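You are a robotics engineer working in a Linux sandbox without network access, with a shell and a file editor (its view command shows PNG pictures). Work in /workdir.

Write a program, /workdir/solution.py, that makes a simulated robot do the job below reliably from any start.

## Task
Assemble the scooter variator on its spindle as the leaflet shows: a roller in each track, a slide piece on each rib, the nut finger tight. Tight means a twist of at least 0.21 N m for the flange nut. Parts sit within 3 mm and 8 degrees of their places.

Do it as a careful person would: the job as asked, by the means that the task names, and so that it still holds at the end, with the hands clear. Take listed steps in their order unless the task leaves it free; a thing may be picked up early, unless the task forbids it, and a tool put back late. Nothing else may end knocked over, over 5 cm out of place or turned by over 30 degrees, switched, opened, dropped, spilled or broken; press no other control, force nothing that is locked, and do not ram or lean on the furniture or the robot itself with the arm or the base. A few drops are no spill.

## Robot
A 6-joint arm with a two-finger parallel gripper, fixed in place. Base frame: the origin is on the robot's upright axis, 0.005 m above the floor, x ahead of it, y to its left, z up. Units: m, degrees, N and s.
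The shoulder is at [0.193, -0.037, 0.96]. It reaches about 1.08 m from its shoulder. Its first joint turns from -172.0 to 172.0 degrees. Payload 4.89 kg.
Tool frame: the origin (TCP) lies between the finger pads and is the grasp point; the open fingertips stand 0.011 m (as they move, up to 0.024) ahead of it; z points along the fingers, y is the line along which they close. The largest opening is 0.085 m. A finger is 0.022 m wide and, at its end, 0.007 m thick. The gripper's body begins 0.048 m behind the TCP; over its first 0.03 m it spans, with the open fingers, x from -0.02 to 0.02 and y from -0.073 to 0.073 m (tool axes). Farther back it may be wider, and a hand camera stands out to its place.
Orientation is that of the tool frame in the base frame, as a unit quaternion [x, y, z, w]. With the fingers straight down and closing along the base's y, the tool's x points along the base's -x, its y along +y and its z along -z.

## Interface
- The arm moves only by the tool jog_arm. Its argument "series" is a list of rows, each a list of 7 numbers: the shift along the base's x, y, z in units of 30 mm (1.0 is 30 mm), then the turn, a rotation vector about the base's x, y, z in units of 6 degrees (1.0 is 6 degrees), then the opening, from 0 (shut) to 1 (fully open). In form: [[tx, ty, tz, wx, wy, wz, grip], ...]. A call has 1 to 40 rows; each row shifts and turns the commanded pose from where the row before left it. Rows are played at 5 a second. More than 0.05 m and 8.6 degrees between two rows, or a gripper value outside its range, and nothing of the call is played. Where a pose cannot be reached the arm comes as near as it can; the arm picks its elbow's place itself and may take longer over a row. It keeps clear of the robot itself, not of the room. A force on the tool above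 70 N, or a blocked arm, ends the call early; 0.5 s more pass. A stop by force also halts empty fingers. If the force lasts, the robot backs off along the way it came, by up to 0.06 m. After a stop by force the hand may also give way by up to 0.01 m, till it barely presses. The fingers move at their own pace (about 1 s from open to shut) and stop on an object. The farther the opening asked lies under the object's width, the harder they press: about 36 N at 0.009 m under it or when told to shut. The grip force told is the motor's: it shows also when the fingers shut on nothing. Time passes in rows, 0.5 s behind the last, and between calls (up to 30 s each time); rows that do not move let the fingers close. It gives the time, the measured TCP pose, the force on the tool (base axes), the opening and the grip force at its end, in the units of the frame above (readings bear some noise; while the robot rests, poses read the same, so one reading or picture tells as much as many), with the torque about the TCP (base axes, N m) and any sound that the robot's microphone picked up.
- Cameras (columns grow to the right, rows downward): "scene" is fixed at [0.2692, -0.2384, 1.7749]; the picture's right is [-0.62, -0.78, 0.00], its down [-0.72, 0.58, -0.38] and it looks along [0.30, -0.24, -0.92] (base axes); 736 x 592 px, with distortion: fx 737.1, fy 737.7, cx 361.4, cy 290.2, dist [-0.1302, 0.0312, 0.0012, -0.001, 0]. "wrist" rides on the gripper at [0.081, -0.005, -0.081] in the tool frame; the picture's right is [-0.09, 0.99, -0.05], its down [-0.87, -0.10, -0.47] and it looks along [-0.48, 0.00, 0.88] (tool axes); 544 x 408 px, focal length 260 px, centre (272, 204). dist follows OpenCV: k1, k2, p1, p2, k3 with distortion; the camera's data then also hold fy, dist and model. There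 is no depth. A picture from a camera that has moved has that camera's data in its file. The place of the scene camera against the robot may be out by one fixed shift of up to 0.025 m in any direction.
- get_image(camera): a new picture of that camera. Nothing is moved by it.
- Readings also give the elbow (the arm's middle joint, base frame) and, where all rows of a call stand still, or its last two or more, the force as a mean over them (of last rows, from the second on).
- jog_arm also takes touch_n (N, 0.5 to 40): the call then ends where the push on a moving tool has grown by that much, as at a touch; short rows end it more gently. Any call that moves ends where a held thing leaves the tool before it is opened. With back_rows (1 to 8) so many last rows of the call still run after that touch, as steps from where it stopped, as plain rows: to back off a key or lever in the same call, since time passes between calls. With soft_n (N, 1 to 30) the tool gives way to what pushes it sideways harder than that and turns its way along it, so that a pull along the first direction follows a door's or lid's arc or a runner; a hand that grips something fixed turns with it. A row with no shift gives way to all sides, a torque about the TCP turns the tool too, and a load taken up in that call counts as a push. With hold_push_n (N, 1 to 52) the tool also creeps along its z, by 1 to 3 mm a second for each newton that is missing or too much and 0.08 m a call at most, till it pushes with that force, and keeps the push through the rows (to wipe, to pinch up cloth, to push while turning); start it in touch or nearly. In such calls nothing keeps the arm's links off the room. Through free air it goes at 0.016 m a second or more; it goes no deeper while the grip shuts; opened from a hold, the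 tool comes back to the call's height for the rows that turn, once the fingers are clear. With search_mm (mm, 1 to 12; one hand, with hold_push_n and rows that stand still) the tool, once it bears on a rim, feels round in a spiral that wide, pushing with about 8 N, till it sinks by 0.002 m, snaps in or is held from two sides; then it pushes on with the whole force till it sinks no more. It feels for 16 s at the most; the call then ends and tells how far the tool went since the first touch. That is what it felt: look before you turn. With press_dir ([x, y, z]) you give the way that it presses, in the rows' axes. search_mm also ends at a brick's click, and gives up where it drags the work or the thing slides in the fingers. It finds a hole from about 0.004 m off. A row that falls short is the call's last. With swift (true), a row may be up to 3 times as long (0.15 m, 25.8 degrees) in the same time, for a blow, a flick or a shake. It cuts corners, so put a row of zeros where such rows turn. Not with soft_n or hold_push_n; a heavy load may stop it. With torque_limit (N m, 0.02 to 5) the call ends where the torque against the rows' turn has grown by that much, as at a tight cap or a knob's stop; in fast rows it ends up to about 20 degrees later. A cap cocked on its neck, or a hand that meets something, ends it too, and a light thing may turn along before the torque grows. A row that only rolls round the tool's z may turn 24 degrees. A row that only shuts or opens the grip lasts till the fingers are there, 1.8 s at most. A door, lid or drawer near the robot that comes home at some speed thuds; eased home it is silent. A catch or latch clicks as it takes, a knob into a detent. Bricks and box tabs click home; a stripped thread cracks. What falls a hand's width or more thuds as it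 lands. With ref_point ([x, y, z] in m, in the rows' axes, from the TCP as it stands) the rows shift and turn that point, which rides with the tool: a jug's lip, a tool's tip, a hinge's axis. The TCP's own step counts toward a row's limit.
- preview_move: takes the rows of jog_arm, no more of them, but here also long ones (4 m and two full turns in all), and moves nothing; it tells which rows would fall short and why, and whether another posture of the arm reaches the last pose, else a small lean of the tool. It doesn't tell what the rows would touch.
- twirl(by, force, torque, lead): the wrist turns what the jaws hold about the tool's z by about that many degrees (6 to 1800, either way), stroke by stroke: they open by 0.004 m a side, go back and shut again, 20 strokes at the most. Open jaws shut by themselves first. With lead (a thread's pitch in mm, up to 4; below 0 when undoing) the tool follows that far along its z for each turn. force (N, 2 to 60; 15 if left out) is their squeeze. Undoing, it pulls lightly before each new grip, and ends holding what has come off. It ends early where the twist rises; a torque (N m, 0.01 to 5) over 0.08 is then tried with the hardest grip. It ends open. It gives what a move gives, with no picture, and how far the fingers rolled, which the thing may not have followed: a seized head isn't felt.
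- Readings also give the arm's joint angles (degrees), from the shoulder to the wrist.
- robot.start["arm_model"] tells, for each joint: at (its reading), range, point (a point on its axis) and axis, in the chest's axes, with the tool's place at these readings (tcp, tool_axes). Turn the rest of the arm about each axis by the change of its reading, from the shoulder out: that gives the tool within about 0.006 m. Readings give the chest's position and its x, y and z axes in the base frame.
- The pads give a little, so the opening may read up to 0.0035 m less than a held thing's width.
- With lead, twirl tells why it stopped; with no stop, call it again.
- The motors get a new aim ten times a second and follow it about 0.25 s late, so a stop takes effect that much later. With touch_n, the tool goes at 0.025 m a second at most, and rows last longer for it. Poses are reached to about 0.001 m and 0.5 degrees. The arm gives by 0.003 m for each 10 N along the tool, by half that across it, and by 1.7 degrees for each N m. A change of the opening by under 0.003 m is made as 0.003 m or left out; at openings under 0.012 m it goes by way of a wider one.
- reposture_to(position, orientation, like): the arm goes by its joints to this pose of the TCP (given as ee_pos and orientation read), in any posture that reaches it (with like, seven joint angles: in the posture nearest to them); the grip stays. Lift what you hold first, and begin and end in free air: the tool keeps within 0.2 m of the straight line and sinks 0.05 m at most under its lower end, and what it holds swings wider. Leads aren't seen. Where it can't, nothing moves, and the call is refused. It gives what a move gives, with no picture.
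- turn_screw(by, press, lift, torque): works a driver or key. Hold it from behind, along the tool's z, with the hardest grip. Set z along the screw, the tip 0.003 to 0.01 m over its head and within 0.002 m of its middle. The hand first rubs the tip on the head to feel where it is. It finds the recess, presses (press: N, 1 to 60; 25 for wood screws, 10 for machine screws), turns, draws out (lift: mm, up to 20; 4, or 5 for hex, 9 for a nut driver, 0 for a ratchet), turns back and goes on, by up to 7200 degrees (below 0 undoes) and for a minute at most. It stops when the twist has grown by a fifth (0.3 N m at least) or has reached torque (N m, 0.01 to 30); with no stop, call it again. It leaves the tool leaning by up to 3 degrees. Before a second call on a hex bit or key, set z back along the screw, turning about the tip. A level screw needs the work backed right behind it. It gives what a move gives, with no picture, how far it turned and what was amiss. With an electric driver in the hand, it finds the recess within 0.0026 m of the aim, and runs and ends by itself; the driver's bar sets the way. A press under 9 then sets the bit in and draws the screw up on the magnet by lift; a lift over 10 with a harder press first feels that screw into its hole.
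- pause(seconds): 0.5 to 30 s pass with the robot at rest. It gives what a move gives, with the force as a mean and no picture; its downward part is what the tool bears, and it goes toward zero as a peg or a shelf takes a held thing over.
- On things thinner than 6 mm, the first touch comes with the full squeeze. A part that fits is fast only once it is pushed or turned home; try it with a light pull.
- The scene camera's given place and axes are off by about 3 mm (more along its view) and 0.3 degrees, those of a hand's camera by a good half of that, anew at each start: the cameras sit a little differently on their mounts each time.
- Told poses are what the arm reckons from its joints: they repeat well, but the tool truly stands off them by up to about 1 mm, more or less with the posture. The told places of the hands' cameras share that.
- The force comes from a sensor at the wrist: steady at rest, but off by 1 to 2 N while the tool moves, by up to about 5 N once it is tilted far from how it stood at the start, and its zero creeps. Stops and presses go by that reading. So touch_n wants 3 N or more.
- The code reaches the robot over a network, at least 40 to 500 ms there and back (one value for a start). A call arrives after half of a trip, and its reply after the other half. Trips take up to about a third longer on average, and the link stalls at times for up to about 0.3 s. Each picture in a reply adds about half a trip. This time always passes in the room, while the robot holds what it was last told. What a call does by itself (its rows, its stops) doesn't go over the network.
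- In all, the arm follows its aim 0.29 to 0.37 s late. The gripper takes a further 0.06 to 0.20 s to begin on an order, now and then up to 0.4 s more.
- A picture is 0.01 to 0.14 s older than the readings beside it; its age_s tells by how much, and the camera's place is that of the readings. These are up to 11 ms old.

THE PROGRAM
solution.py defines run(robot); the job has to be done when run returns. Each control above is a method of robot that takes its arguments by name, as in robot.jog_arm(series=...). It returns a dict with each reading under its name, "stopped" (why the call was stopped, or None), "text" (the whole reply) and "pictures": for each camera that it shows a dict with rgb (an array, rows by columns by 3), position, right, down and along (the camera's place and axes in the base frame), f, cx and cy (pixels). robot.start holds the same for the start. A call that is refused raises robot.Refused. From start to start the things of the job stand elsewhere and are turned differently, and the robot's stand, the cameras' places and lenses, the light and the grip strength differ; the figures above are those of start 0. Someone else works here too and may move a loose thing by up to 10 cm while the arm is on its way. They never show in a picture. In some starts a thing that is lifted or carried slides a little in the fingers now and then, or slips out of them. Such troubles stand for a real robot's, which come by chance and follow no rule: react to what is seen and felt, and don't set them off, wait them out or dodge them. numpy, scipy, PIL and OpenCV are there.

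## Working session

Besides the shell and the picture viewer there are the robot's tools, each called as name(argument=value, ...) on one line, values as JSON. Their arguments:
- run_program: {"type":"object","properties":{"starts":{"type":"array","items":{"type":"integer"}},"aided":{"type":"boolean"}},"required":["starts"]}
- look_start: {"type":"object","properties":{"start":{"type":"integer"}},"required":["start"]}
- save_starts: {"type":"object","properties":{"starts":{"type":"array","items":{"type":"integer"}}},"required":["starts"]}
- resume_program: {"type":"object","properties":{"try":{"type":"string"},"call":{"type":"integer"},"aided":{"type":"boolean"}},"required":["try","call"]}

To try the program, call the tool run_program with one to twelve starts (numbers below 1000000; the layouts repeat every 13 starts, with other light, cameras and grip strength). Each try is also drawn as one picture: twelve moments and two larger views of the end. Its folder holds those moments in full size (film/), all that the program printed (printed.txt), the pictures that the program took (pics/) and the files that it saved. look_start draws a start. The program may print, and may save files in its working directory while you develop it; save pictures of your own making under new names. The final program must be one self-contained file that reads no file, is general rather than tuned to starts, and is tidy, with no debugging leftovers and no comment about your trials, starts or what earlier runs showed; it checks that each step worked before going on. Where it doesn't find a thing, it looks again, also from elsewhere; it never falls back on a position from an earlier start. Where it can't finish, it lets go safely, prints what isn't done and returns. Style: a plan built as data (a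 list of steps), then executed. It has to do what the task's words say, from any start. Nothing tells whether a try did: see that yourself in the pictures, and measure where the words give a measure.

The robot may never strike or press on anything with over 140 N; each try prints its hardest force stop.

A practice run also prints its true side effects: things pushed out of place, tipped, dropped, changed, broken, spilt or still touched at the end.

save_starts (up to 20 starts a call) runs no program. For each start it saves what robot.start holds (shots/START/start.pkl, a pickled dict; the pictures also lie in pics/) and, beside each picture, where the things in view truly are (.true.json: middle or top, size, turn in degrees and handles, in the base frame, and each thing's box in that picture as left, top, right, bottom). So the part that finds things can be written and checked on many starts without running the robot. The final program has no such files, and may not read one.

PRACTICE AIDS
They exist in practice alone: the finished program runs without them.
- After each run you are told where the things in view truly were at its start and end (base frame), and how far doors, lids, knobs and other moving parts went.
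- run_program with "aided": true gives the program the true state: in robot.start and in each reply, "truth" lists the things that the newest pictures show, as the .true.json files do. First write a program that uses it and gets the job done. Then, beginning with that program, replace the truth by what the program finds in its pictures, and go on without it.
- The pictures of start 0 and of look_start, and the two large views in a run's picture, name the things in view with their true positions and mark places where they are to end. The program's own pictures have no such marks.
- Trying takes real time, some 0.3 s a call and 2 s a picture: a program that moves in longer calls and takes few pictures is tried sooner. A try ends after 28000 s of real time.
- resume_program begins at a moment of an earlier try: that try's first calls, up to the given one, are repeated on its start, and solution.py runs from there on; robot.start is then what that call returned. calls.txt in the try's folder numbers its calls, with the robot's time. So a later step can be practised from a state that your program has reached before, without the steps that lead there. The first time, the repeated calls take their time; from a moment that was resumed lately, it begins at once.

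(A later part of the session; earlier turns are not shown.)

```bash
cd /workdir && cat src/e_bench.py src/f_grips.py
```

```text
# ------------------------------------------------------------------ the bench and what lies on it

GLIMPSED, FOUND = 0.42, 0.55          # qualities of a fit: worth a closer look, and convincing
LOOSE = dict(shift=(3, 3, 2), twist=(5, 5, 10))


class Chart:
    """Top-down maps of the bench round the spindle, drawn from several views."""
    CELL, CORNER, SIZE = 1.25, np.array([-380.0, -320.0]), (760, 500)

    def __init__(self, frame, views):
        self.frame, self.views, self.edge_maps = frame, views, {}

    def place(self, row, column, height=0.0):
        u, v, height = np.broadcast_arrays(column * self.CELL, row * self.CELL, height)
        return self.frame.to_world(np.stack([u, v, height], -1) + [*self.CORNER, 0])

    def draw(self, height, feature):
        """A feature of the pictures, laid on the plane at that height; steep views count most."""
        cells = np.float32([[0, 0], [1, 0], [0, 1]])
        rows, columns = np.mgrid[:self.SIZE[1]:10, :self.SIZE[0]:10] + 5
        total, weight = 0.0, 1e-3
        for view in self.views:
            origin, right, up = view.camera.to_local(self.place(cells[:, 1], cells[:, 0], height))
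            lens = np.array([[view.focal[0], 0, view.middle[0]], [0, view.focal[1], view.middle[1]], UP])
            image, free = (cv2.warpPerspective(source, lens @ np.c_[right - origin, up - origin, origin],
                                               self.SIZE, flags=cv2.INTER_LINEAR | cv2.WARP_INVERSE_MAP)
                           for source in (view.rgb, view.free))
            sight = view.camera.p - self.place(rows, columns, height)
            steep = unit(sight)[..., 2] ** 5 * (sight @ view.camera.axes[:, 2] < 0)
            share = np.float32(cv2.resize(steep, self.SIZE) * cv2.erode(free, np.ones((7, 7))))[..., None]
            total, weight = total + share * np.atleast_3d(feature(np.float32(image))), weight + share
        return np.squeeze(total / weight)

    def edges(self, height):
        def directions(rgb):
            image = cv2.GaussianBlur(rgb @ CHANNELS.T, (0, 0), 0.6)
            return edge_field(cv2.Scharr(image, -1, 1, 0) / 32, cv2.Scharr(image, -1, 0, 1) / 32)

        height = 2.5 * round(height / 2.5)
        if height not in self.edge_maps:
            self.edge_maps[height] = self.draw(height, directions)
        return self.edge_maps[height]

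    def outline(self, points, normals, height):
        """How well a level outline matches the edges, for each place of its origin."""
        half = int(abs(points).max() / self.CELL) + 2
        kernel = np.zeros((2 * half + 1, 2 * half + 1, 2), np.float32)
        (x, y), cells = normals.T[:2], np.round(points / self.CELL).astype(int) + half
        np.add.at(kernel, (cells[:, 1], cells[:, 0]), np.c_[x * x - y * y, 2 * x * y] / len(points))
        return sum(cv2.filter2D(self.edges(height)[..., i], -1, kernel[..., i],
                                borderType=cv2.BORDER_CONSTANT) for i in (0, 1))

    def blobs(self, height, tone, radius):
        """How much a round patch stands out from its surroundings."""
        image = self.draw(height, tone)
        return ring_mean(image, 0, radius / self.CELL) - ring_mean(image, 2.2 * radius / self.CELL,
                                                                   3 * radius / self.CELL)

    def oddness(self):
        """How much each place differs from its surroundings, whatever lies there."""
        return np.linalg.norm(self.blobs(10, lambda rgb: np.log(rgb + 12) @ (CHANNELS.T * np.float32([1, 3, 3])), 8), axis=2)

    def signs(self, kind, scale, lift):
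        """How much each place looks like such a part, lying lift above the bench."""
        if kind is ROLLER:
            return self.blobs(lift + 10, lambda rgb: np.maximum(
                np.log((rgb[..., 1] + 12) / (np.maximum(rgb[..., 0], rgb[..., 2]) + 12)), 0), 5)
        if kind is SLIDER:
            image = self.draw(lift + 12, lambda rgb: rgb.min(2))
            speck = cv2.morphologyEx(image, cv2.MORPH_TOPHAT, np.ones((19, 19)))
            return ring_mean(speck, 0, 4 / self.CELL) - ring_mean(speck, 12 / self.CELL, 16 / self.CELL)
        out = np.array([heading(a) for a in range(0, 360, 3)])
        return np.mean([self.outline(out * r * scale, out, z * scale + lift) for r, z in kind.rings], 0)


def find_board(chart):
    edges = BOARD.edges
    at, = peaks(chart.outline(edges[:, :2], np.cross(edges[:, 3:6], UP), 10), 1, 1)
    return fit(Part(BOARD, Pose(chart.place(*at), chart.frame.axes), 1.0), chart.views, growth=0.02)


def find_leaflet(chart):
    """The leaflet as a slab that leans back from its foot, and the two ends of that foot."""
    white = chart.draw(3, lambda rgb: rgb.min(2))
    white[:int((90 - chart.CORNER[1]) / chart.CELL)] = 0
    sheet = cv2.morphologyEx(np.uint8(white > 0.65 * np.percentile(white, 98)), cv2.MORPH_OPEN, np.ones((5, 25)))
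    columns = np.flatnonzero(sheet.any(0))
    if len(columns) < 80:
        return [], []
    foot = chart.place(sheet.argmax(0)[columns], columns)
    dx, dy, x, y = cv2.fitLine(np.float32(foot[:, :2]), cv2.DIST_L1, 0, 0.01, 0.01).ravel()
    along = np.array([dx, dy, 0]) * np.sign(np.array([dx, dy, 0]) @ chart.frame.axes[:, 0])
    edge = Pose([x, y, chart.frame.p[2]], turn(UP * bearing(along)))
    spread = edge.to_local(foot)
    left, right = np.percentile(spread[abs(spread[:, 1]) <= np.median(abs(spread[:, 1])) + 5, 0], (0, 100))
    slab = edge @ Pose([(left + right) / 2, 0, 0], turn(-EX * 30)) @ Pose([0, 60, -10])
    return [Solid(slab, 340, 0, ((right - left) / 2 + 10, 60))], [edge.to_world(EX * x) for x in (left, right)]


def find_rack(chart):
    """The rack beside the bench, as a wall through the near face of its blue post."""
    ground = chart.place(*np.mgrid[:chart.SIZE[1]:2, :chart.SIZE[0]:2])
    blue, seen = 0, 1
    for view, height in itertools.product(chart.views, range(0, 260, 40)):
        pixels = view.project(ground + UP * height)
        rgb, free = sample(view.rgb, pixels).astype(int), sample(view.free, pixels, cv2.INTER_NEAREST) > 0
        blue, seen = blue + (free & (rgb[..., 2] > 1.5 * rgb[..., 0] + 5)), seen + free
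    post = chart.frame.to_local(ground[(blue > 0.7 * seen) & (seen > 4)])
    post = post[abs(post[:, 0]) > 2 * BASE_HALF]
    if len(post) < 20:
        return []
    face = post[abs(post[:, 0]).argsort()[2]]
    return [block((200, 400), -100, 900, face[:2] + [200 * np.sign(face[0]), 370]).placed(chart.frame, 1)]


class Bench:
    """What is known of the workplace: the fixed things, the loose parts and the fitted ones."""

    def __init__(self, base, views):
        self.base, self.scale = base, base.scale
        self.frame = Pose(base.pose.p, turn(UP * base.pose.yaw))
        self.loose, self.fitted = [], []
        chart = Chart(self.frame, views)
        board, (leaflet, leaflet_foot) = find_board(chart), find_leaflet(chart)
        self.walls = leaflet + find_rack(chart)
        self.fixed = [base, board] if board.quality > FOUND else [base]
        self.top = block((2000, 2000), -200, 0).placed(self.frame, 1)
        self.footprints = [*leaflet_foot, *np.vstack([part.hull() for part in self.fixed])]

    def things(self, but=None):
        return [part for part in self.fixed + self.fitted + self.loose if part is not but]

    def solids(self, but=None):
        return [solid for part in self.things(but) for solid in part.solids()]

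    def mounted(self, kind):
        return [part for part in self.fitted if part.kind is kind]

    def ground(self, point, but=None):
        """The spot on which a part would rest there."""
        column = np.array([[*point[:2], self.frame.p[2] + z] for z in np.arange(0, 100, 0.2)])
        inside = np.any([solid.distance(column) <= 0 for part in self.things(but) if part.kind.large
                         for solid in part.solids()], 0)
        return column[max(np.flatnonzero(inside), default=0)]

    def recognise(self, kind, point, views, reach=5.0, but=None):
        """The best explanation of the views by such a part, lying anyhow near the point."""
        return best_fit(ways_to_lie(kind, self.scale, self.ground(point, but)), views, reach,
                        self.solids(but), **LOOSE)

    def take_stock(self, views, wanted):
        """Finds the loose parts anew; wanted tells how many there are of each kind."""
        chart, self.loose = Chart(self.frame, views), []
        kinds = [kind for kind in (PULLEY, PLATE, ROLLER, BUSH, NUT, WASHER, SLIDER) if wanted[kind]]
        for kind in kinds:
            signs = np.max([chart.signs(kind, self.scale, lift) for lift in (0, 5, 10)], 0)
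            self._gather(kind, wanted[kind], chart, peaks(signs, 11 / chart.CELL, wanted[kind] + 7))
        for kind in kinds:
            if sum(part.kind is kind for part in self.loose) < wanted[kind]:
                self._gather(kind, wanted[kind], chart, peaks(chart.oddness(), 15 / chart.CELL, 40))
        self.footprints += [part.centre() for part in self.loose]
        print("stock", [(p.kind.name[:6], round(p.quality, 2)) for p in self.loose if p.quality < 0.6], len(self.loose), "of", sum(wanted.values()))  #DBG

    def _gather(self, kind, count, chart, cells):
        """Examines the places in turn, and adds the best finds until there are count such parts."""
        def taken(point, parts):
            return any(solid.distance(point) < 2 for part in parts for solid in part.solids()[part.kind.large:])

        count -= sum(part.kind is kind for part in self.loose)
        found = []
        for cell in cells:
            spot = self.ground(chart.place(*cell))
            views = sorted((view for view in chart.views if view.shows(spot + UP * 8)[0]),
                           key=lambda view: np.linalg.norm((view.camera.p - spot) * [1.5, 1.5, 1]))[:5]
            if len(views) < 2 or taken(spot + UP * 4, self.things()):
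                continue
            part = self.recognise(kind, spot, views)
            if part.quality > GLIMPSED and not taken(part.centre(), self.things()):
                rivals = [other for other in found if taken(part.centre(), [other])]
                if all(part.quality > other.quality for other in rivals):
                    found = [other for other in found if other not in rivals] + [part]
            if sum(part.quality > FOUND for part in found) >= count:
                break
        self.loose += sorted(found, key=lambda part: -part.quality)[:count]

    def free_spots(self, part):
        """Clear places on the bench top for a part, the roomiest and nearest first."""
        known = cv2.convexHull(np.float32(self.footprints)[:, :2].copy())
        spots = self.frame.to_world([[u, v, 0] for u in range(-300, 400, 15) for v in range(-240, 240, 15)])
        inside = np.array([cv2.pointPolygonTest(known, spot[:2].tolist(), True) for spot in spots])
        room = np.min([solid.distance(spots + UP * 2) for solid in self.solids() + self.walls], 0) - part.kind.radius
        merit = (np.minimum(room, 35) + 0.6 * np.minimum(inside, 50)
                 - 0.03 * np.linalg.norm(spots - part.centre(), axis=1))
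        return [spots[i] for i in np.argsort(-merit) if inside[i] > 5 and room[i] > 4]


# ------------------------------------------------------------------ grips

def slot_evidence(slider, views, screens):
    """How plainly the views show the dark slot where this pose has it: at +x and underneath."""
    hx, _, hz = SLIDER_HALF
    faces = ((EX, [[hx, 0, z] for z in np.linspace(1.2 - hz, SLOT_TOP - 1.2, 6)]),
             (-UP, [[x, 0, -hz] for x in np.linspace(-1.5, hx - 1, 6)]))
    evidence = 0.0
    for normal, marks in faces:
        darkness, weight = 0.0, 0.15
        for view in views:
            slot, *legs = (slider.pose.to_world((marks + EY * y) * slider.scale) for y in (0, -3.2, 3.2))
            facing = unit(view.camera.p - slot[0]) @ slider.pose.axes @ normal
            if facing > 0.3 and view.shows(slot).all() and not hidden(slot, view.camera.p, screens).any():
                light = np.minimum(*(view.colours(leg).mean(1) for leg in legs))
                darkness += facing ** 2 * np.mean(1 - view.colours(slot).mean(1) / np.maximum(light, 1))
                weight += facing ** 2
        evidence += darkness / weight
    return evidence


def lies_right(part):
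    """Whether the part lies on the face on which it is fitted."""
    upward = part.upmost() @ part.pose.axes[:, 2]
    if part.kind is ROLLER:
        return abs(upward) < 0.5
    return (abs(upward) if part.kind in (BUSH, WASHER) else upward) > 0.5


def squared(held):
    """A part in the tool frame, as the pads set it straight when they close on its flat sides."""
    if held.kind is ROLLER:
        axis = EY * np.sign(held.pose.axes[1, 2])
        return held.at(Pose(held.pose.p, np.c_[np.cross(-UP, axis), -UP, axis]))
    if held.kind is SLIDER:
        return held.turned(swing(held.pose.axes[:, 1], EY * np.sign(held.pose.axes[1, 1])))
    return held


@dataclass
class Grip:
    tool: Pose
    opening: float            # on the way down
    up: np.ndarray            # the direction in the part that is to be up when it is set down
    final: bool               # whether the part can be fitted from this grip


def grip_options(part):
    """Ways to hold a part, the best first: cost, tool axes, shift along the pads, up, final."""
    kind, up, axis = part.kind, part.upmost(), part.pose.axes[:, 2]
    level, on_end = swing(UP, up), abs(up @ axis) > 0.5
    square = bearing(level.T @ (part.pose.axes[:, 0] if on_end else axis))
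    if kind is WASHER:
        square = bearing(up)
    options = []
    for yaw, tilt, shift in itertools.product(range(0, 360, 15), (0, -10, 10, -20, 20, -32, 32, -45, 45),
                                              (0, -4, 4, -7, 7)):
        skew, crosswise = 0.0, False
        if kind is NUT and on_end:
            skew = abs(wrap(yaw - 90, 60))
        elif kind is SLIDER or not on_end:
            skew = abs(wrap(yaw, 90))
            crosswise = (abs(wrap(yaw, 180)) > 45) != (kind is ROLLER)
        axes = level @ downward(square + yaw) @ turn(EY * tilt)
        cost = 0.5 * skew + 1.2 * abs(shift) + 0.4 * abs(90 - angle_between(axes[:, 1], UP))
        if lies_right(part):
            final = not (skew or crosswise or tilt or shift)
            options.append((cost + 0.4 * abs(tilt) + 30 * (not final), axes, shift, up, final))
        elif abs(tilt) > 30:
            back = unit(up * (axes[:, 2] @ up) - axes[:, 2])
            if on_end or (abs(back @ axis) if kind is BUSH else back @ axis) > 0.9:
                options.append((cost + skew + 45 - abs(tilt), axes, shift, back, False))
        else:
            options.append((cost + 0.4 * abs(tilt) + 40 + 10 * crosswise, axes, shift, up, False))
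    return options


def grip_on(part, axes, shift, gap, obstacles):
    """The tool's pose and opening for such a grip, as deep as the obstacles allow, or None."""
    handle = part.solids()[-1]
    rims = handle.rims()
    local = (rims - rims.mean(0)) @ axes
    upright = lies_right(part)
    opening = np.ptp((rims if upright else part.hull()) @ axes[:, 1]) + 2 * gap
    bite = part.kind.bite * part.scale + local[:, 2].min()
    straight = upright and axes[:, 2] @ part.upmost() < -0.99
    depth = bite if straight else max(bite, 3.5)
    tip = tip_reach(np.ptp(local[:, 1]))
    tool = Pose(rims.mean(0) + axes @ [shift, 0, depth - tip], axes)
    fingers = np.vstack([finger_points(opening), finger_points(opening - 2 * gap)[:20]])
    spare, most = (0.15, 1.2) if part.kind is WASHER else (0.9, 0.42 * part.kind.bite if straight else 6.0)
    for lift in np.linspace(0, most, 7):
        if clearance(tool.to_world(fingers) + UP * lift, obstacles, 2) >= spare:
            return tool.shifted(UP * lift), opening
    return None
```

```bash
cd /workdir && cat src/g_hand.py
```

```text
# ------------------------------------------------------------------ looking, picking and carrying

HOVER = 45.0                  # how far the hand rises from a grip before it moves sideways
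IN_HAND = dict(shift=(2, 0.3, 0.05), spans=(3, 2, 1.5, 1))


class Retry(Exception):
    """This attempt came to nothing; the part is no longer in the hand."""


class Handler:
    """Moves the hand about the bench: looks at parts, picks them up and sets them down."""

    def __init__(self, arm, bench):
        self.arm, self.bench, self.links = arm, bench, arm.links
        self.held = None              # the part in the fingers, in the tool frame
        self.blocked = []             # tool poses on the way to which the hand met something

    def room(self, tool, opening):
        """How far the hand and its load would be from everything else."""
        points = np.vstack([finger_points(opening), BODY_POINTS] + ([self.held.hull()] if self.held else []))
        return clearance(tool.to_world(points), self.bench.solids() + self.bench.walls + [self.bench.top], 15)

    def travel(self, goal, opening=None):
        """Goes to the goal from above, by the lowest way that clears everything."""
        arm, frame = self.arm, self.bench.frame
        start, widest = arm.pose, max(arm.opening, opening or 0)
        points = np.vstack([finger_points(widest), finger_points(min(arm.opening, widest, opening or widest)),
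                            BODY_POINTS] + ([self.held.hull()] if self.held else []))
        solids = self.bench.solids() + self.bench.walls + [self.bench.top]

        def raised(pose, height):
            lowest = pose.to_world(points)[:, 2].min() - frame.p[2]
            return self.links.nearest(pose.shifted(UP * max(0, height - lowest)))

        def tightest(way):
            return min(clearance(pose.to_world(points), solids, 10)
                       for a, b in zip(way, way[1:]) for pose in arm.way(a, b, 10))

        def ways():
            for height in (30, 55, 85, 115, 140):
                yield [raised(start, height), raised(goal, height)]
            middle = frame.to_world([60, -110, 0])
            for height in (55, 115, 160):
                yield [raised(pose, height) for pose in (start, Pose(middle, start.axes), Pose(middle, goal.axes), goal)]

        rated = []
        for way in ways():
            rated.append((tightest(way), way))
            if rated[-1][0] >= 9:
                break
        way = max(rated, key=lambda pair: round(pair[0]))[1]
        stopped = arm.move(*way, goal, opening=opening)
        if stopped:
            print("travel stopped", stopped, arm.reading["text"][-300:])  #DBG
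            if self.held is not None:
                self.check_load()
            arm.move(self.links.nearest(arm.pose.shifted(UP * 30)))
            if arm.move(raised(goal, 140), goal):
                raise Failed("the arm was stopped on its way: " + stopped)

    def viewpoint(self, part, yaw, slant):
        """A free pose from which the camera sees the part toward yaw, slant off the vertical."""
        centre, axes = part.centre(), downward(yaw)
        axes = self.links.nearest(Pose(centre + UP * 60, axes)).axes
        lowest = max(part.hull()[:, 2].max() - centre[2] + 118, 3.6 * part.kind.radius)
        for height, back in itertools.product(lowest + np.arange(0, 100, 15), (0, 25, 50)):
            eye = centre + UP * height + axes[:, 0] * (height * np.tan(np.radians(slant)) + back)
            tool = self.links.nearest(Pose(eye - axes @ self.arm.mount.p, axes))
            if self.room(tool, FULL_OPENING) >= 10:
                return tool
        return None

    def look_at(self, part, yaw, slants=(0, 36)):
        views = []
        for slant in slants:
            tool = self.viewpoint(part, yaw, slant)
            if tool is not None:
                self.travel(tool, FULL_OPENING)
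                views.append(self.arm.look())
        return views

    def look_closely(self, part, yaw, slants=(0, 36)):
        """Views of a part that lie far enough apart to tell its height."""
        views = self.look_at(part, yaw, slants)
        outward = bearing(part.centre() - self.links.shoulder)
        for other in (outward, outward + 50, outward - 50):
            if any(apart(a.camera.p, b.camera.p) > 55 for a, b in itertools.combinations(views, 2)):
                break
            views += self.look_at(part, other, (36,))
        return views

    def inspect(self, part):
        """Measures a loose part from close by; False if it is not where it was seen."""
        grip = self.choose_grip(part)
        yaw = lean_and_yaw(grip.tool.axes)[1] if grip else bearing(part.centre() - self.links.shoulder)
        views, screens = self.look_closely(part, yaw), self.bench.solids(part)
        found = best_fit([part], views, 5, screens, **LOOSE)
        if found.quality < 0.75:
            found = max(found, self.bench.recognise(part.kind, part.centre(), views, 12, part),
                        key=lambda guess: guess.quality)
        print("inspect", part.kind.name, [v.index for v in views], "q %.2f" % found.quality, "moved", found.centre() - part.centre(), "foot %.1f" % (found.foot() - self.bench.frame.p[2]), "lean %.1f" % angle_between(found.upmost(), UP), "tilt %.0f" % found.pose.tilt)  #DBG
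        _mark("inspect", found, views)  #DBG
        if found.quality < GLIMPSED:
            return False
        if part.kind is SLIDER:
            found = self.find_slot(found, views, screens)
        if angle_between(found.upmost(), UP) < (1.5 if part.kind.large else 4):
            found = fit(found.levelled(), views, screens, shift=(1, 1, 1), spans=(1.5, 1, 1))
        part.pose, part.quality = found.pose, found.quality
        return True

    def find_slot(self, slider, views, screens):
        """Turns a slide piece's pose to where its slot is seen, looking from more sides if need be."""
        flat = [axis * sign for axis in slider.pose.axes.T[[0, 2]] for sign in (1, -1) if abs(axis[2]) < 0.7]
        sides = sorted((bearing(-face) + aside for face in flat for aside in (0,)),
                       key=lambda yaw: -abs(wrap(yaw - lean_and_yaw(self.arm.axes)[1])))
        while True:
            turned = [slider.at(slider.pose @ Pose([0, 0, 0], turn(axis * 180))) for axis in (0 * EX, EX, EY, UP)]
            evidence = np.array([slot_evidence(guess, views, screens) for guess in turned])
            print("  slot", evidence, [v.index for v in views])  #DBG
            second, best = np.sort(evidence)[-2:]
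            if best - max(second, 0) > 0.1 or not sides:
                return fit(turned[evidence.argmax()], views, screens, **LOOSE)
            views += self.look_at(slider, sides.pop(0), (42,))
            slider = fit(slider, views, screens, **LOOSE)

    def choose_grip(self, part, seats=None):
        """The best grip that the arm reaches with the hand clear; final only if a seat can be reached with it."""
        obstacles = self.bench.solids(part) + self.bench.walls + [self.bench.top]

        def cost(option):
            return option[0] + 0.03 * abs(self.links.roll(Pose(part.centre(), option[1])))

        second_best = None
        for _, axes, shift, up, final in sorted(grip_options(part), key=cost):
            if second_best and not final:
                break
            if not self.links.reaches(Pose(part.centre() - axes[:, 2] * 22 + UP * HOVER, axes)):
                continue
            for gap in (4.0, 2.5, 1.3):
                found = grip_on(part, axes, shift, gap, obstacles)
                if found and self.allows(found[0], obstacles):
                    if not final or seats is None or self.aims(part.at(found[0].inverse() @ part.pose), seats):
                        return Grip(*found, up, final)
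                    second_best = second_best or Grip(*found, up, False)
                    break
        return second_best

    def allows(self, tool, obstacles):
        return (self.links.reaches(tool) and self.links.reaches(tool.shifted(UP * HOVER))
                and clearance(tool.to_world(BODY_POINTS), obstacles, 7) > 6
                and not any(np.linalg.norm(tool.p - other.p) < 3
                            and np.linalg.norm(rotvec_of(tool.axes @ other.axes.T)) < 20 for other in self.blocked))

    def aims(self, held, seats):
        """The seats that the arm can bring a held part to, the most comfortable first."""
        tools = [(seat @ squared(held).pose.inverse(), seat) for seat in seats]
        return [seat for tool, seat in sorted(tools, key=lambda pair: abs(self.links.roll(pair[0])))
                if tool.axes[2, 2] < -0.9 and self.links.reaches(tool.shifted(UP * HOVER))]

    def pick(self, part, grip):
        """Takes the part with that grip, and sees how it sits in the fingers."""
        arm = self.arm
        lowest = grip.tool.to_world(finger_points(grip.opening))[:, 2].min()
        above = grip.tool.shifted(UP * (part.solids()[-1].rims()[:, 2].max() - lowest + 4))
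        print("pick", part.kind.name, "final", grip.final, "lean", lean_and_yaw(grip.tool.axes)[0].round(), "roll %.0f" % self.links.roll(grip.tool), "open %.1f" % grip.opening, "tips %.1f" % (lowest - self.bench.frame.p[2]))  #DBG
        self.travel(grip.tool.shifted(UP * HOVER), grip.opening)
        arm.grip(grip.opening)
        arm.move(above, pace=12)
        arm.settle(above, 0.4)
        left = arm.feel(grip.tool, pace=2.5)
        if left > (1.5 if part.kind is WASHER else 3):
            self.blocked.append(grip.tool)
            arm.move(grip.tool.shifted(UP * HOVER))
            raise Retry("the fingers met something on the way down")
        if arm.reading["stopped"]:
            arm.move(arm.pose.shifted(UP * 0.3))
        width = arm.squeeze()
        if width < 4:
            self.release(grip.opening)
            raise Retry("the fingers closed on nothing")
        self.bench.loose.remove(part)
        view = arm.look()
        guess = part.at(part.pose.shifted(-view.tool.axes[:, 1] * view.tool.to_local(part.centre())[1]))
        frame = downward(lean_and_yaw(view.tool.axes)[1])
        seen = fit(guess, [view], self.bench.solids(), frame=frame, twist=(0.01, 0.01, 3), **IN_HAND)
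        self.held = part.at(view.tool.inverse() @ seen.pose)
        if grip.final:
            self.held = squared(self.held)
        print("  left %.1f width %.1f" % (left, width), "force", arm.reading["grasp_force"], "view", view.index, "q %.2f" % seen.quality, "before", view.tool.to_local(part.centre()), "after", self.held.centre(), "dyaw %.1f" % wrap(seen.pose.yaw - part.pose.yaw))  #DBG
        _mark("pick", seen, [view])  #DBG
        self.first_sight = view
        arm.move(grip.tool.shifted(UP * HOVER), pace=15)
        self.check_load()

    def check_load(self):
        if self.arm.opening < 4:
            print("lost", self.arm.reading["text"][-400:])  #DBG
            self.held = None
            raise Retry("the part slipped out of the fingers")

    def slid(self):
        """Whether the held part has moved in the fingers since it was picked."""
        self.check_load()
        fits = []
        for view in (self.first_sight, self.arm.look()):
            seen = fit(self.held.at(view.tool @ self.held.pose), [view], frame=view.tool.axes,
                       shift=(3, 0.3, 1), twist=(0.01, 5, 2))
            fits.append(seen.at(view.tool.inverse() @ seen.pose))
            fits[-1].quality = seen.quality
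            _mark("slid", seen, [view])  #DBG
        before, now = fits
        print("  in hand", view.index, now.centre() - before.centre(), rotvec_of(now.pose.axes @ before.pose.axes.T), "q %.2f %.2f" % (before.quality, now.quality), "open %.1f" % self.arm.opening)  #DBG
        return False

    def release(self, opening=None, rise=HOVER):
        arm = self.arm
        arm.grip(opening or arm.opening + 7)
        self.held = None
        arm.move(arm.pose.shifted(UP * 15), self.links.nearest(arm.pose.shifted(UP * rise)), pace=12)

    def set_down(self, up=None):
        """Puts the held part on a free spot, with up (in the tool frame) upward."""
        arm, bench, held = self.arm, self.bench, self.held
        now = held.at(arm.pose @ held.pose)
        level = now.levelled() if up is None else now.turned(swing(arm.axes @ up, UP)).levelled()
        obstacles, fingers = bench.solids() + bench.walls, finger_points(arm.opening + 8)
        for spot in bench.free_spots(now):
            if self.links.slack(Pose(spot + UP * 90, downward(0))) < 35:
                continue
            for spin in sorted(range(-180, 180, 30), key=abs):
                part = level.turned(turn(UP * spin)).resting(spot)
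                tool = part.pose @ held.pose.inverse()
                tool = tool.shifted(UP * max(-0.7, spot[2] + 0.6 - tool.to_world(fingers)[:, 2].min()))
                if (abs(self.links.roll(tool)) < 120 + 45 * (lean_and_yaw(tool.axes)[0] ** 2).sum() ** 0.5 / 45
                        and self.allows(tool, obstacles + [bench.top])
                        and clearance(tool.to_world(fingers), obstacles, 6) > 5):
                    self.travel(tool.shifted(UP * HOVER))
                    self.check_load()
                    arm.move(tool.shifted(UP * 10), pace=12)
                    left = arm.feel(tool, pace=2)
                    print("  set down", bench.frame.to_local(spot), "left %.1f" % left, "lean", lean_and_yaw(tool.axes)[0].round(), "drop %.1f" % (held.at(arm.pose @ held.pose).foot() - spot[2]))  #DBG
                    self.release()
                    part.quality = 1.0
                    bench.loose.append(part)
                    return part
        raise Failed("there is no free spot for the " + held.kind.name)
```

```bash
cd /workdir && cat src/h_job.py dev/tail_common.py; cat dev/lib.py dev/marks.py dev/ed.py
```

```text
# ------------------------------------------------------------------ the job

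BENCH_HEIGHT = 745.0          # usual height of a workbench; only where the search begins
SURVEY = ((260, -150), (260, 0), (75, 0), (75, -150), (-110, -150), (-110, 0))
NUT_TORQUE, NUT_PITCH = 0.32, 1.25


class Job:
    def __init__(self, robot, parts_list):
        self.robot, self.parts_list = robot, parts_list
        self.arm = Arm(robot)
        self.bench = self.hand = None

    # -- finding the work

    def find_work(self):
        """Finds the spindle, calibrates the hand camera on it and takes stock of the parts."""
        arm = self.arm
        scene = View(self.robot.start["pictures"]["scene"])
        rough = find_base(scene, BENCH_HEIGHT)
        u, v, height = rough.pose.to_local(arm.pose.p)
        arm.move(arm.links.nearest(Pose(rough.pose.to_world([max(u, 75), v, max(height, 260)]), arm.axes)))
        views = self.overview(rough.pose)
        sight = rough.pose.p - scene.camera.p
        base = best_fit([rough.at(rough.pose.shifted(sight / sight[2] * dz)) for dz in range(-40, 41, 4)],
                        views, 45, step=1.5, shift=(5, 5, 5), growth=0.03)
        over = Pose(base.pose.to_world(UP * 145), arm.axes)
        facing = arm.links.facing(over)
        for roll in (-135, -45, 45, 135):
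            arm.move(arm.links.nearest(Pose(over.p, downward(facing + roll))))
            views.append(arm.look())
        base = fit(base, views, shift=(5, 5, 5), growth=0.03, spans=(6, 5, 4, 3, 3, 2, 2, 1.5, 1.5, 1), mount=arm.mount)
        top = Pose(base.pose.to_world(UP * (SPINDLE_TOP * base.scale + tip_reach(0))), downward(facing))
        arm.move(top.shifted(UP * 25), opening=0)
        arm.move(top.shifted(UP * 8), rest=1)
        error = arm.feel(top.shifted(-UP * 8), force=3, pace=1) - 8
        arm.move(top.shifted(UP * 30))
        arm.mount.p = arm.mount.p - UP * error
        base.pose = base.pose.shifted(UP * error)
        self.bench = Bench(base, views)
        self.spindle = fit(base, views[-4:], twist=(0.3, 0.3, 1), spans=(1.5, 1, 1)).pose
        print("base", base.pose.p, "scale %.4f q %.2f dz %.2f" % (base.scale, base.quality, error), "spindle top", self.spindle.to_world(UP * 96) - base.pose.to_world(UP * 96), "tilt %.2f" % self.spindle.tilt)  #DBG
        self.hand = Handler(arm, self.bench)
        self.bench.take_stock(views, self.missing())
        _after_survey(self)  #DBG

    def overview(self, frame):
        views = []
        for u, v in SURVEY:
            self.arm.move(self.arm.links.nearest(Pose(frame.to_world([u, v, 215]), downward(frame.yaw + 90))),
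                          opening=FULL_OPENING)
            views.append(self.arm.look())
        return views

    def missing(self):
        return {kind: count - len(self.bench.mounted(kind)) for kind, count in self.parts_list.items()}

    def look_again(self):
        arm, frame = self.arm, self.bench.frame
        self.hand.travel(arm.links.nearest(Pose(frame.to_world([*SURVEY[0], 215]), downward(frame.yaw + 90))))
        self.bench.take_stock(self.overview(frame), self.missing())

    # -- fetching

    def fetch(self, kind, seats):
        """Gets a part of this kind into the hand, held so that it can go into one of the seats."""
        hand, part = self.hand, None
        for _ in range(8):
            part = part or self.choose(kind, seats)
            if part is None or not hand.inspect(part):
                part = None
                self.look_again()
                continue
            burden = self.lying_on(part)
            if burden:
                if hand.inspect(burden):
                    self.move_aside(burden, hand.choose_grip(burden))
                else:
                    self.look_again()
                part = None
                continue
            grip = hand.choose_grip(part, seats)
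            if grip and grip.final:
                return hand.pick(part, grip)
            part = self.move_aside(part, grip)
        raise Failed(f"no {kind.name} could be found and taken")

    def choose(self, kind, seats):
        """The loose part of this kind that is easiest to take."""
        def ease(part):
            grip = self.hand.choose_grip(part, seats)
            return grip is not None, grip is not None and grip.final, part.quality

        return max((part for part in self.bench.loose if part.kind is kind), key=ease, default=None)

    def lying_on(self, part):
        return next((other for other in self.bench.loose if part.kind.large and not other.kind.large
                     and apart(other.centre(), part.centre()) < part.kind.radius * part.scale + 5), None)

    def move_aside(self, part, grip):
        if grip is None:
            raise Failed(f"the {part.kind.name} lies where the fingers cannot take it")
        self.hand.pick(part, grip)
        return self.hand.set_down(grip.up @ grip.tool.axes)

    # -- seats

    def on_spindle(self, height, yaws=range(0, 360, 15)):
        return [Pose(self.spindle.to_world(UP * height * self.bench.scale), turn(UP * yaw)) for yaw in yaws]

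    def height_of(self, kind):
        """How high the top of a fitted part is on the spindle, at nominal size."""
        part, = self.bench.mounted(kind)
        return self.spindle.to_local(part.pose.p)[2] / part.scale + kind.high

    def bush_seats(self):
        return either_way(self.on_spindle(DISC_TOP), BUSH, self.bench.scale)

    def pulley_seats(self):
        """One rib points to the front, as in the leaflet's view from above."""
        return self.on_spindle(self.height_of(BUSH) - BUSH.high, self.bench.frame.yaw + np.array([-90, 30, 150]))

    def roller_seats(self):
        pulley, = self.bench.mounted(PULLEY)
        seats = [pulley.pose @ Pose((heading(yaw) * ROLLER_AT + UP * (TRACK_FLOOR + ROLLER_RADIUS)) * pulley.scale,
                                    turn(UP * (yaw + flip)) @ LYING)
                 for yaw in range(30, 360, 60) for flip in (0, 180)]
        return self.vacant(seats, ROLLER)

    def plate_seats(self):
        pulley, = self.bench.mounted(PULLEY)
        return self.on_spindle(self.height_of(BUSH), pulley.pose.yaw + np.array([0, 120, 240]))

    def slider_seats(self):
        (pulley,), (plate,) = self.bench.mounted(PULLEY), self.bench.mounted(PLATE)
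        seats = []
        for yaw in (0, 120, 240):
            seat = pulley.pose @ Pose((heading(yaw) * SLIDER_AT + UP * (RIB_TOP - SLOT_TOP)) * pulley.scale, turn(UP * yaw))
            notch = plate.pose.p + heading(seat.yaw + wrap(plate.pose.yaw - seat.yaw, 120)) * SLIDER_AT * plate.scale
            seats.append(seat.shifted((notch - seat.p) * [0.5, 0.5, 0]))
        return self.vacant(seats, SLIDER)

    def washer_seats(self):
        return either_way(self.on_spindle(self.height_of(PLATE) - WASHER.low), WASHER, self.bench.scale)

    def nut_seats(self):
        return self.on_spindle(self.height_of(WASHER))

    def vacant(self, seats, kind):
        return [seat for seat in seats if all(apart(seat.p, part.pose.p) > 12 for part in self.bench.mounted(kind))]

    # -- fitting

    def bring_over(self, seats, height):
        """Holds the part that far over a seat; returns the seat and the tool's pose when it is home."""
        hand, arm = self.hand, self.arm
        seat = hand.aims(hand.held, seats)[0]
        home = seat @ hand.held.pose.inverse()
        hand.travel(home.shifted(UP * (height + 12)))
        hand.slid()
        arm.move(home.shifted(UP * (height + 2.5)), pace=5)
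        arm.settle(home.shifted(UP * (height + 2.5)))
        print("  over", arm.pose.p - home.p, "roll %.0f" % arm.links.roll(home), "lean", lean_and_yaw(home.axes)[0])  #DBG
        return seat, home

    def way_down_spindle(self, seats):
        return self.spindle.to_world(UP * SPINDLE_TOP * self.bench.scale)[2] - self.hand.held.at(seats[0]).foot()

    def press_home(self, home, slack=1.5):
        """Lowers the held part until it bears, feeling round wherever it catches on a rim."""
        arm = self.arm
        for _ in range(4):
            left = arm.feel(Pose([*arm.pose.p[:2], home.p[2] - 6], home.axes), force=5) - 6
            print("  press left %.2f" % left, arm.pose.p - home.p, arm.reading["ft_force"], arm.reading["wrist_torque"], (arm.reading["stopped"] or "")[:30])  #DBG
            if left < slack:
                return True
            arm.move(rest=3, hold_push_n=8, search_mm=2)
            print("  search", arm.pose.p - home.p, arm.reading["stopped"], arm.reading["text"][:300])  #DBG
        return False

    def slide_on(self, seats):
        """Threads the held part onto the spindle."""
        seat, home = self.bring_over(seats, self.way_down_spindle(seats))
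        self.press_home(home)
        return self.let_go()

    def lay_in_track(self, seats):
        seat, home = self.bring_over(seats, 20)
        pulley, = self.bench.mounted(PULLEY)
        tips = pulley.pose.p[2] + TRACK_WALL * pulley.scale
        left = self.arm.feel(Pose([*home.p[:2], tips + tip_reach(self.arm.opening)], home.axes), pace=2.5)
        print("  roller left %.2f" % left, self.arm.pose.p - home.p, (self.arm.reading["stopped"] or "")[:30])  #DBG
        self.let_go(5)
        return Part(ROLLER, seat, self.bench.scale)

    def set_on_rib(self, seats):
        seat, home = self.bring_over(seats, (SLIDER_HALF[2] + SLOT_TOP) * self.bench.scale)
        self.press_home(home)
        return self.let_go()

    def screw_on(self, seats):
        arm = self.arm
        way = self.way_down_spindle(seats)
        seat, home = self.bring_over(seats, way)
        left = arm.feel(home, force=4, pace=1)
        print("  nut way %.2f left %.2f" % (way, left), arm.reading["ft_force"])  #DBG
        for _ in range(3):
            stopped = arm.call("twirl", by=1800, force=15, torque=NUT_TORQUE, lead=NUT_PITCH)
            print("  twirl", arm.pose.p - home.p, stopped, arm.reading["text"])  #DBG
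            arm.asked_opening = arm.opening
            arm.look()
            if stopped:
                break
        self.let_go()
        return Part(NUT, seat, self.bench.scale)

    def let_go(self, gap=7):
        part = self.hand.held.at(self.arm.pose @ self.hand.held.pose)
        clear = self.spindle.to_world(UP * (SPINDLE_TOP * self.bench.scale + 42))[2]
        self.hand.release(self.arm.opening + gap, max(25, clear - self.arm.pose.p[2]))
        return part

    def confirm(self, part):
        """Looks whether the part sits where it was left."""
        views = self.hand.look_closely(part, lean_and_yaw(self.arm.axes)[1], (30, 0))
        screens = self.bench.base.solids()
        guesses = [part.turned(turn(UP * yaw)) for yaw in (range(0, 60, 10) if part.kind is NUT else (0,))]
        seen = best_fit(guesses, views, 3, screens, **LOOSE)
        print("  confirm", [v.index for v in views], "q %.2f" % seen.quality, seen.centre() - part.centre(), rotvec_of(seen.pose.axes @ part.pose.axes.T), "on spindle", self.spindle.to_local(seen.pose.p) / self.bench.scale, "t", self.arm.reading["clock"])  #DBG
        _mark("confirm", seen, views)  #DBG
        self.bench.fitted.append(fit(seen.levelled(), views, screens, spans=(1.5, 1, 1)))
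        for other in self.bench.mounted(PULLEY) + self.bench.mounted(PLATE):
            again = fit(other, views, [solid for p in [self.bench.base] + self.bench.fitted if p is not other and p.kind is not PULLEY for solid in p.solids()], shift=(1, 1, 0.1), twist=(0.01, 0.01, 3))
            print("    ", other.kind.name, again.pose.p - other.pose.p, "%.2f" % wrap(again.pose.yaw - other.pose.yaw), "q %.2f" % again.quality)  #DBG
            other.pose = again.pose

    def fit_part(self, step):
        for _ in range(4):
            try:
                self.fetch(step.kind, step.seats(self))
                return self.confirm(step.method(self, step.seats(self)))
            except Retry as reason:
                print(f"{step.name}: {reason}; trying again")
                self.look_again()
        raise Failed("it did not go in")


def either_way(seats, kind, scale):
    """The seats, and the same with the part turned end for end."""
    return seats + [seat @ Pose(UP * (kind.low + kind.high) * scale, INVERTED) for seat in seats]


@dataclass
class Step:
    name: str
    kind: Kind
    seats: callable
    method: callable


PLAN = [
    Step("drive bush onto the spindle", BUSH, Job.bush_seats, Job.slide_on),
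    Step("sliding pulley over the bush", PULLEY, Job.pulley_seats, Job.slide_on),
    *(Step(f"roller {n} into a track", ROLLER, Job.roller_seats, Job.lay_in_track) for n in range(1, 7)),
    Step("ramp plate over the ribs", PLATE, Job.plate_seats, Job.slide_on),
    *(Step(f"slide piece {n} onto a rib", SLIDER, Job.slider_seats, Job.set_on_rib) for n in range(1, 4)),
    Step("thrust washer onto the spindle", WASHER, Job.washer_seats, Job.slide_on),
    Step("flange nut on and finger tight", NUT, Job.nut_seats, Job.screw_on),
]


def run(robot):
    job, done = Job(robot, Counter(step.kind for step in PLAN)), 0
    _JOB.append(job)  #DBG
    try:
        job.find_work()
        for step in PLAN:
            job.fit_part(step)
            done += 1
    except (Failed, robot.Refused) as reason:
        print(f"Stopped: {reason}")
        print("Not done: " + "; ".join(step.name for step in PLAN[done:]))

# ---------------------------------------------------------------- DEV ONLY
import pickle as _pickle, time as _time, traceback as _tb
np.set_printoptions(suppress=True, linewidth=170, precision=2)
VIEWS = []
_look = Arm.look
def _logged_look(self):
    v = _look(self); v.index = len(VIEWS)
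    VIEWS.append(dict(rgb=cv2.imencode('.png', v.rgb)[1], f=float(v.focal[0]), told=(v.told.p, v.told.axes), tool=(v.tool.p, v.tool.axes), opening=self.opening,
                      mount=(self.mount.p, self.mount.axes), clock=self.reading['clock'], truth=self.reading.get('truth')))
    return v
Arm.look = _logged_look
def _dump(**extra):
    _pickle.dump(dict(views=VIEWS, **extra), open('views.pkl', 'wb'))
_JOB = []; MARKS = []
def _mark(tag, part, views):
    MARKS.append((tag, part.kind.name, part.pose.p, part.pose.axes, part.scale, part.quality, [v.index for v in views]))
def _after_survey(job): pass
_run = run
import builtins as _b
_LOG = []
def print(*a):
    _LOG.append(' '.join(str(x) for x in a))
    if len(a) == 1 and ('Stopped' in str(a[0]) or 'again' in str(a[0])): _b.print(*a)
def run(robot):
    t = _time.time()
    try:
        _run(robot)
    except Exception:
        _LOG.append(_tb.format_exc()); raise
    finally:
        job = _JOB[0]; b = job.bench.base if job.bench else None
        _dump(truth=robot.start.get('truth'), marks=MARKS, mount=(job.arm.mount.p, job.arm.mount.axes), **(dict(base=(b.pose.p, b.pose.axes, b.scale)) if b else {}))
        _LOG.append('real %.0f s, cpu %.0f s' % (_time.time() - t, _time.process_time()))
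        open('log.txt', 'w').write('\n'.join(_LOG) + '\n')
import glob,sys,os,pickle,json,time
sys.path.insert(0,'/workdir')
exec(compile(''.join(open(f).read() for f in sorted(glob.glob('/workdir/src/*.py'))),'solution','exec'))
from dev.mont import mont
from dev.cam import start,truth
np.set_printoptions(suppress=True,linewidth=160,precision=2)
def overlay(parts,view,size=300,screens=(),margin=10,gamma=0.8,text=''):
    if not isinstance(parts,list): parts=[parts]
    u=view.project(parts[0].hull()); c=(u.min(0)+u.max(0))/2; h=max(np.ptp(u,axis=0))/2+margin; z=size/2/h
    im=cv2.warpAffine(np.ascontiguousarray(view.rgb[...,::-1]),np.array([[z,0,(h-c[0])*z],[0,z,(h-c[1])*z]]),(size,size),flags=cv2.INTER_CUBIC)
    im=(255*(im/255)**gamma).astype(np.uint8)
    for p in parts:
        for q in (visible_edges(p,view,screens)[1]-c+h)*z: cv2.circle(im,(int(round(q[0])),int(round(q[1]))),1 if size>=250 else 0,(0,0,255),-1)
    cv2.putText(im,text,(3,14),0,0.45,(0,255,255),1)
    return im
def load(run):
    d=pickle.load(open(f'/workdir/runs/{run}/views.pkl','rb'))
    mount=Pose(*(d.get('mount') or d['views'][-1]['mount'])); vs=[]
    for x in d['views']:
        rgb=cv2.imdecode(x['rgb'],1); p,a=x['told']
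        v=View(dict(rgb=rgb,f=x['f'],cx=272,cy=204,position=p/1000,right=a[:,0],down=a[:,1],along=a[:,2]),Pose(*x['tool']),mount,x['opening'])
        v.truth=x['truth']; v.clock=x['clock']; v.opening=x['opening']; v.index=len(vs); vs.append(v)
    d['views']=vs; d['mount']=mount
    if 'base' in d: d['base']=Part(BASE,Pose(*d['base'][:2]),d['base'][2])
    return d
SURVEYS={s:('007' if s in (3,8) else '008')+f'_start{s}' for s in range(13)}
from lib import *
KINDS={k.name:k for k in (BUSH,PULLEY,ROLLER,PLATE,SLIDER,WASHER,NUT,BASE)}
def marks(d): return [(m[0],Part(KINDS[m[1]],Pose(m[2],m[3]),m[4],m[5]),m[6]) for m in d['marks']]
if __name__=='__main__':
    d=load(sys.argv[1]); want=[]
    for a in sys.argv[2:]:
        a=a.split('-'); want+=range(int(a[0]),int(a[-1])+1)
    ims=[]
    for i in want:
        ms=[m for m in marks(d) if i in m[2]]
        if ms:
            tag,p,_=ms[0]; ims.append(overlay(p,d['views'][i],320,margin=8 if p.kind.large else 30,text=f'{i} {tag} {p.quality:.2f}'))
        else: ims.append(cv2.putText(cv2.resize(d['views'][i].rgb[...,::-1],(320,240)),str(i),(3,14),0,0.45,(0,255,255),1))
    mont(ims,min(5,len(ims)),'v/a.png')
def sub(f,a,b,n=None):
    f='/workdir/src/'+f+'.py'
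    s=open(f).read(); assert a in s,(f,a)
    if n is None: assert s.count(a)==1,(f,a,s.count(a))
    open(f,'w').write(s.replace(a,b))
def between(f,a,b,new):
    f='/workdir/src/'+f+'.py'
    s=open(f).read(); i=s.index(a); j=s.index(b,i+1) if b else len(s)
    open(f,'w').write(s[:i]+new+s[j:])
```

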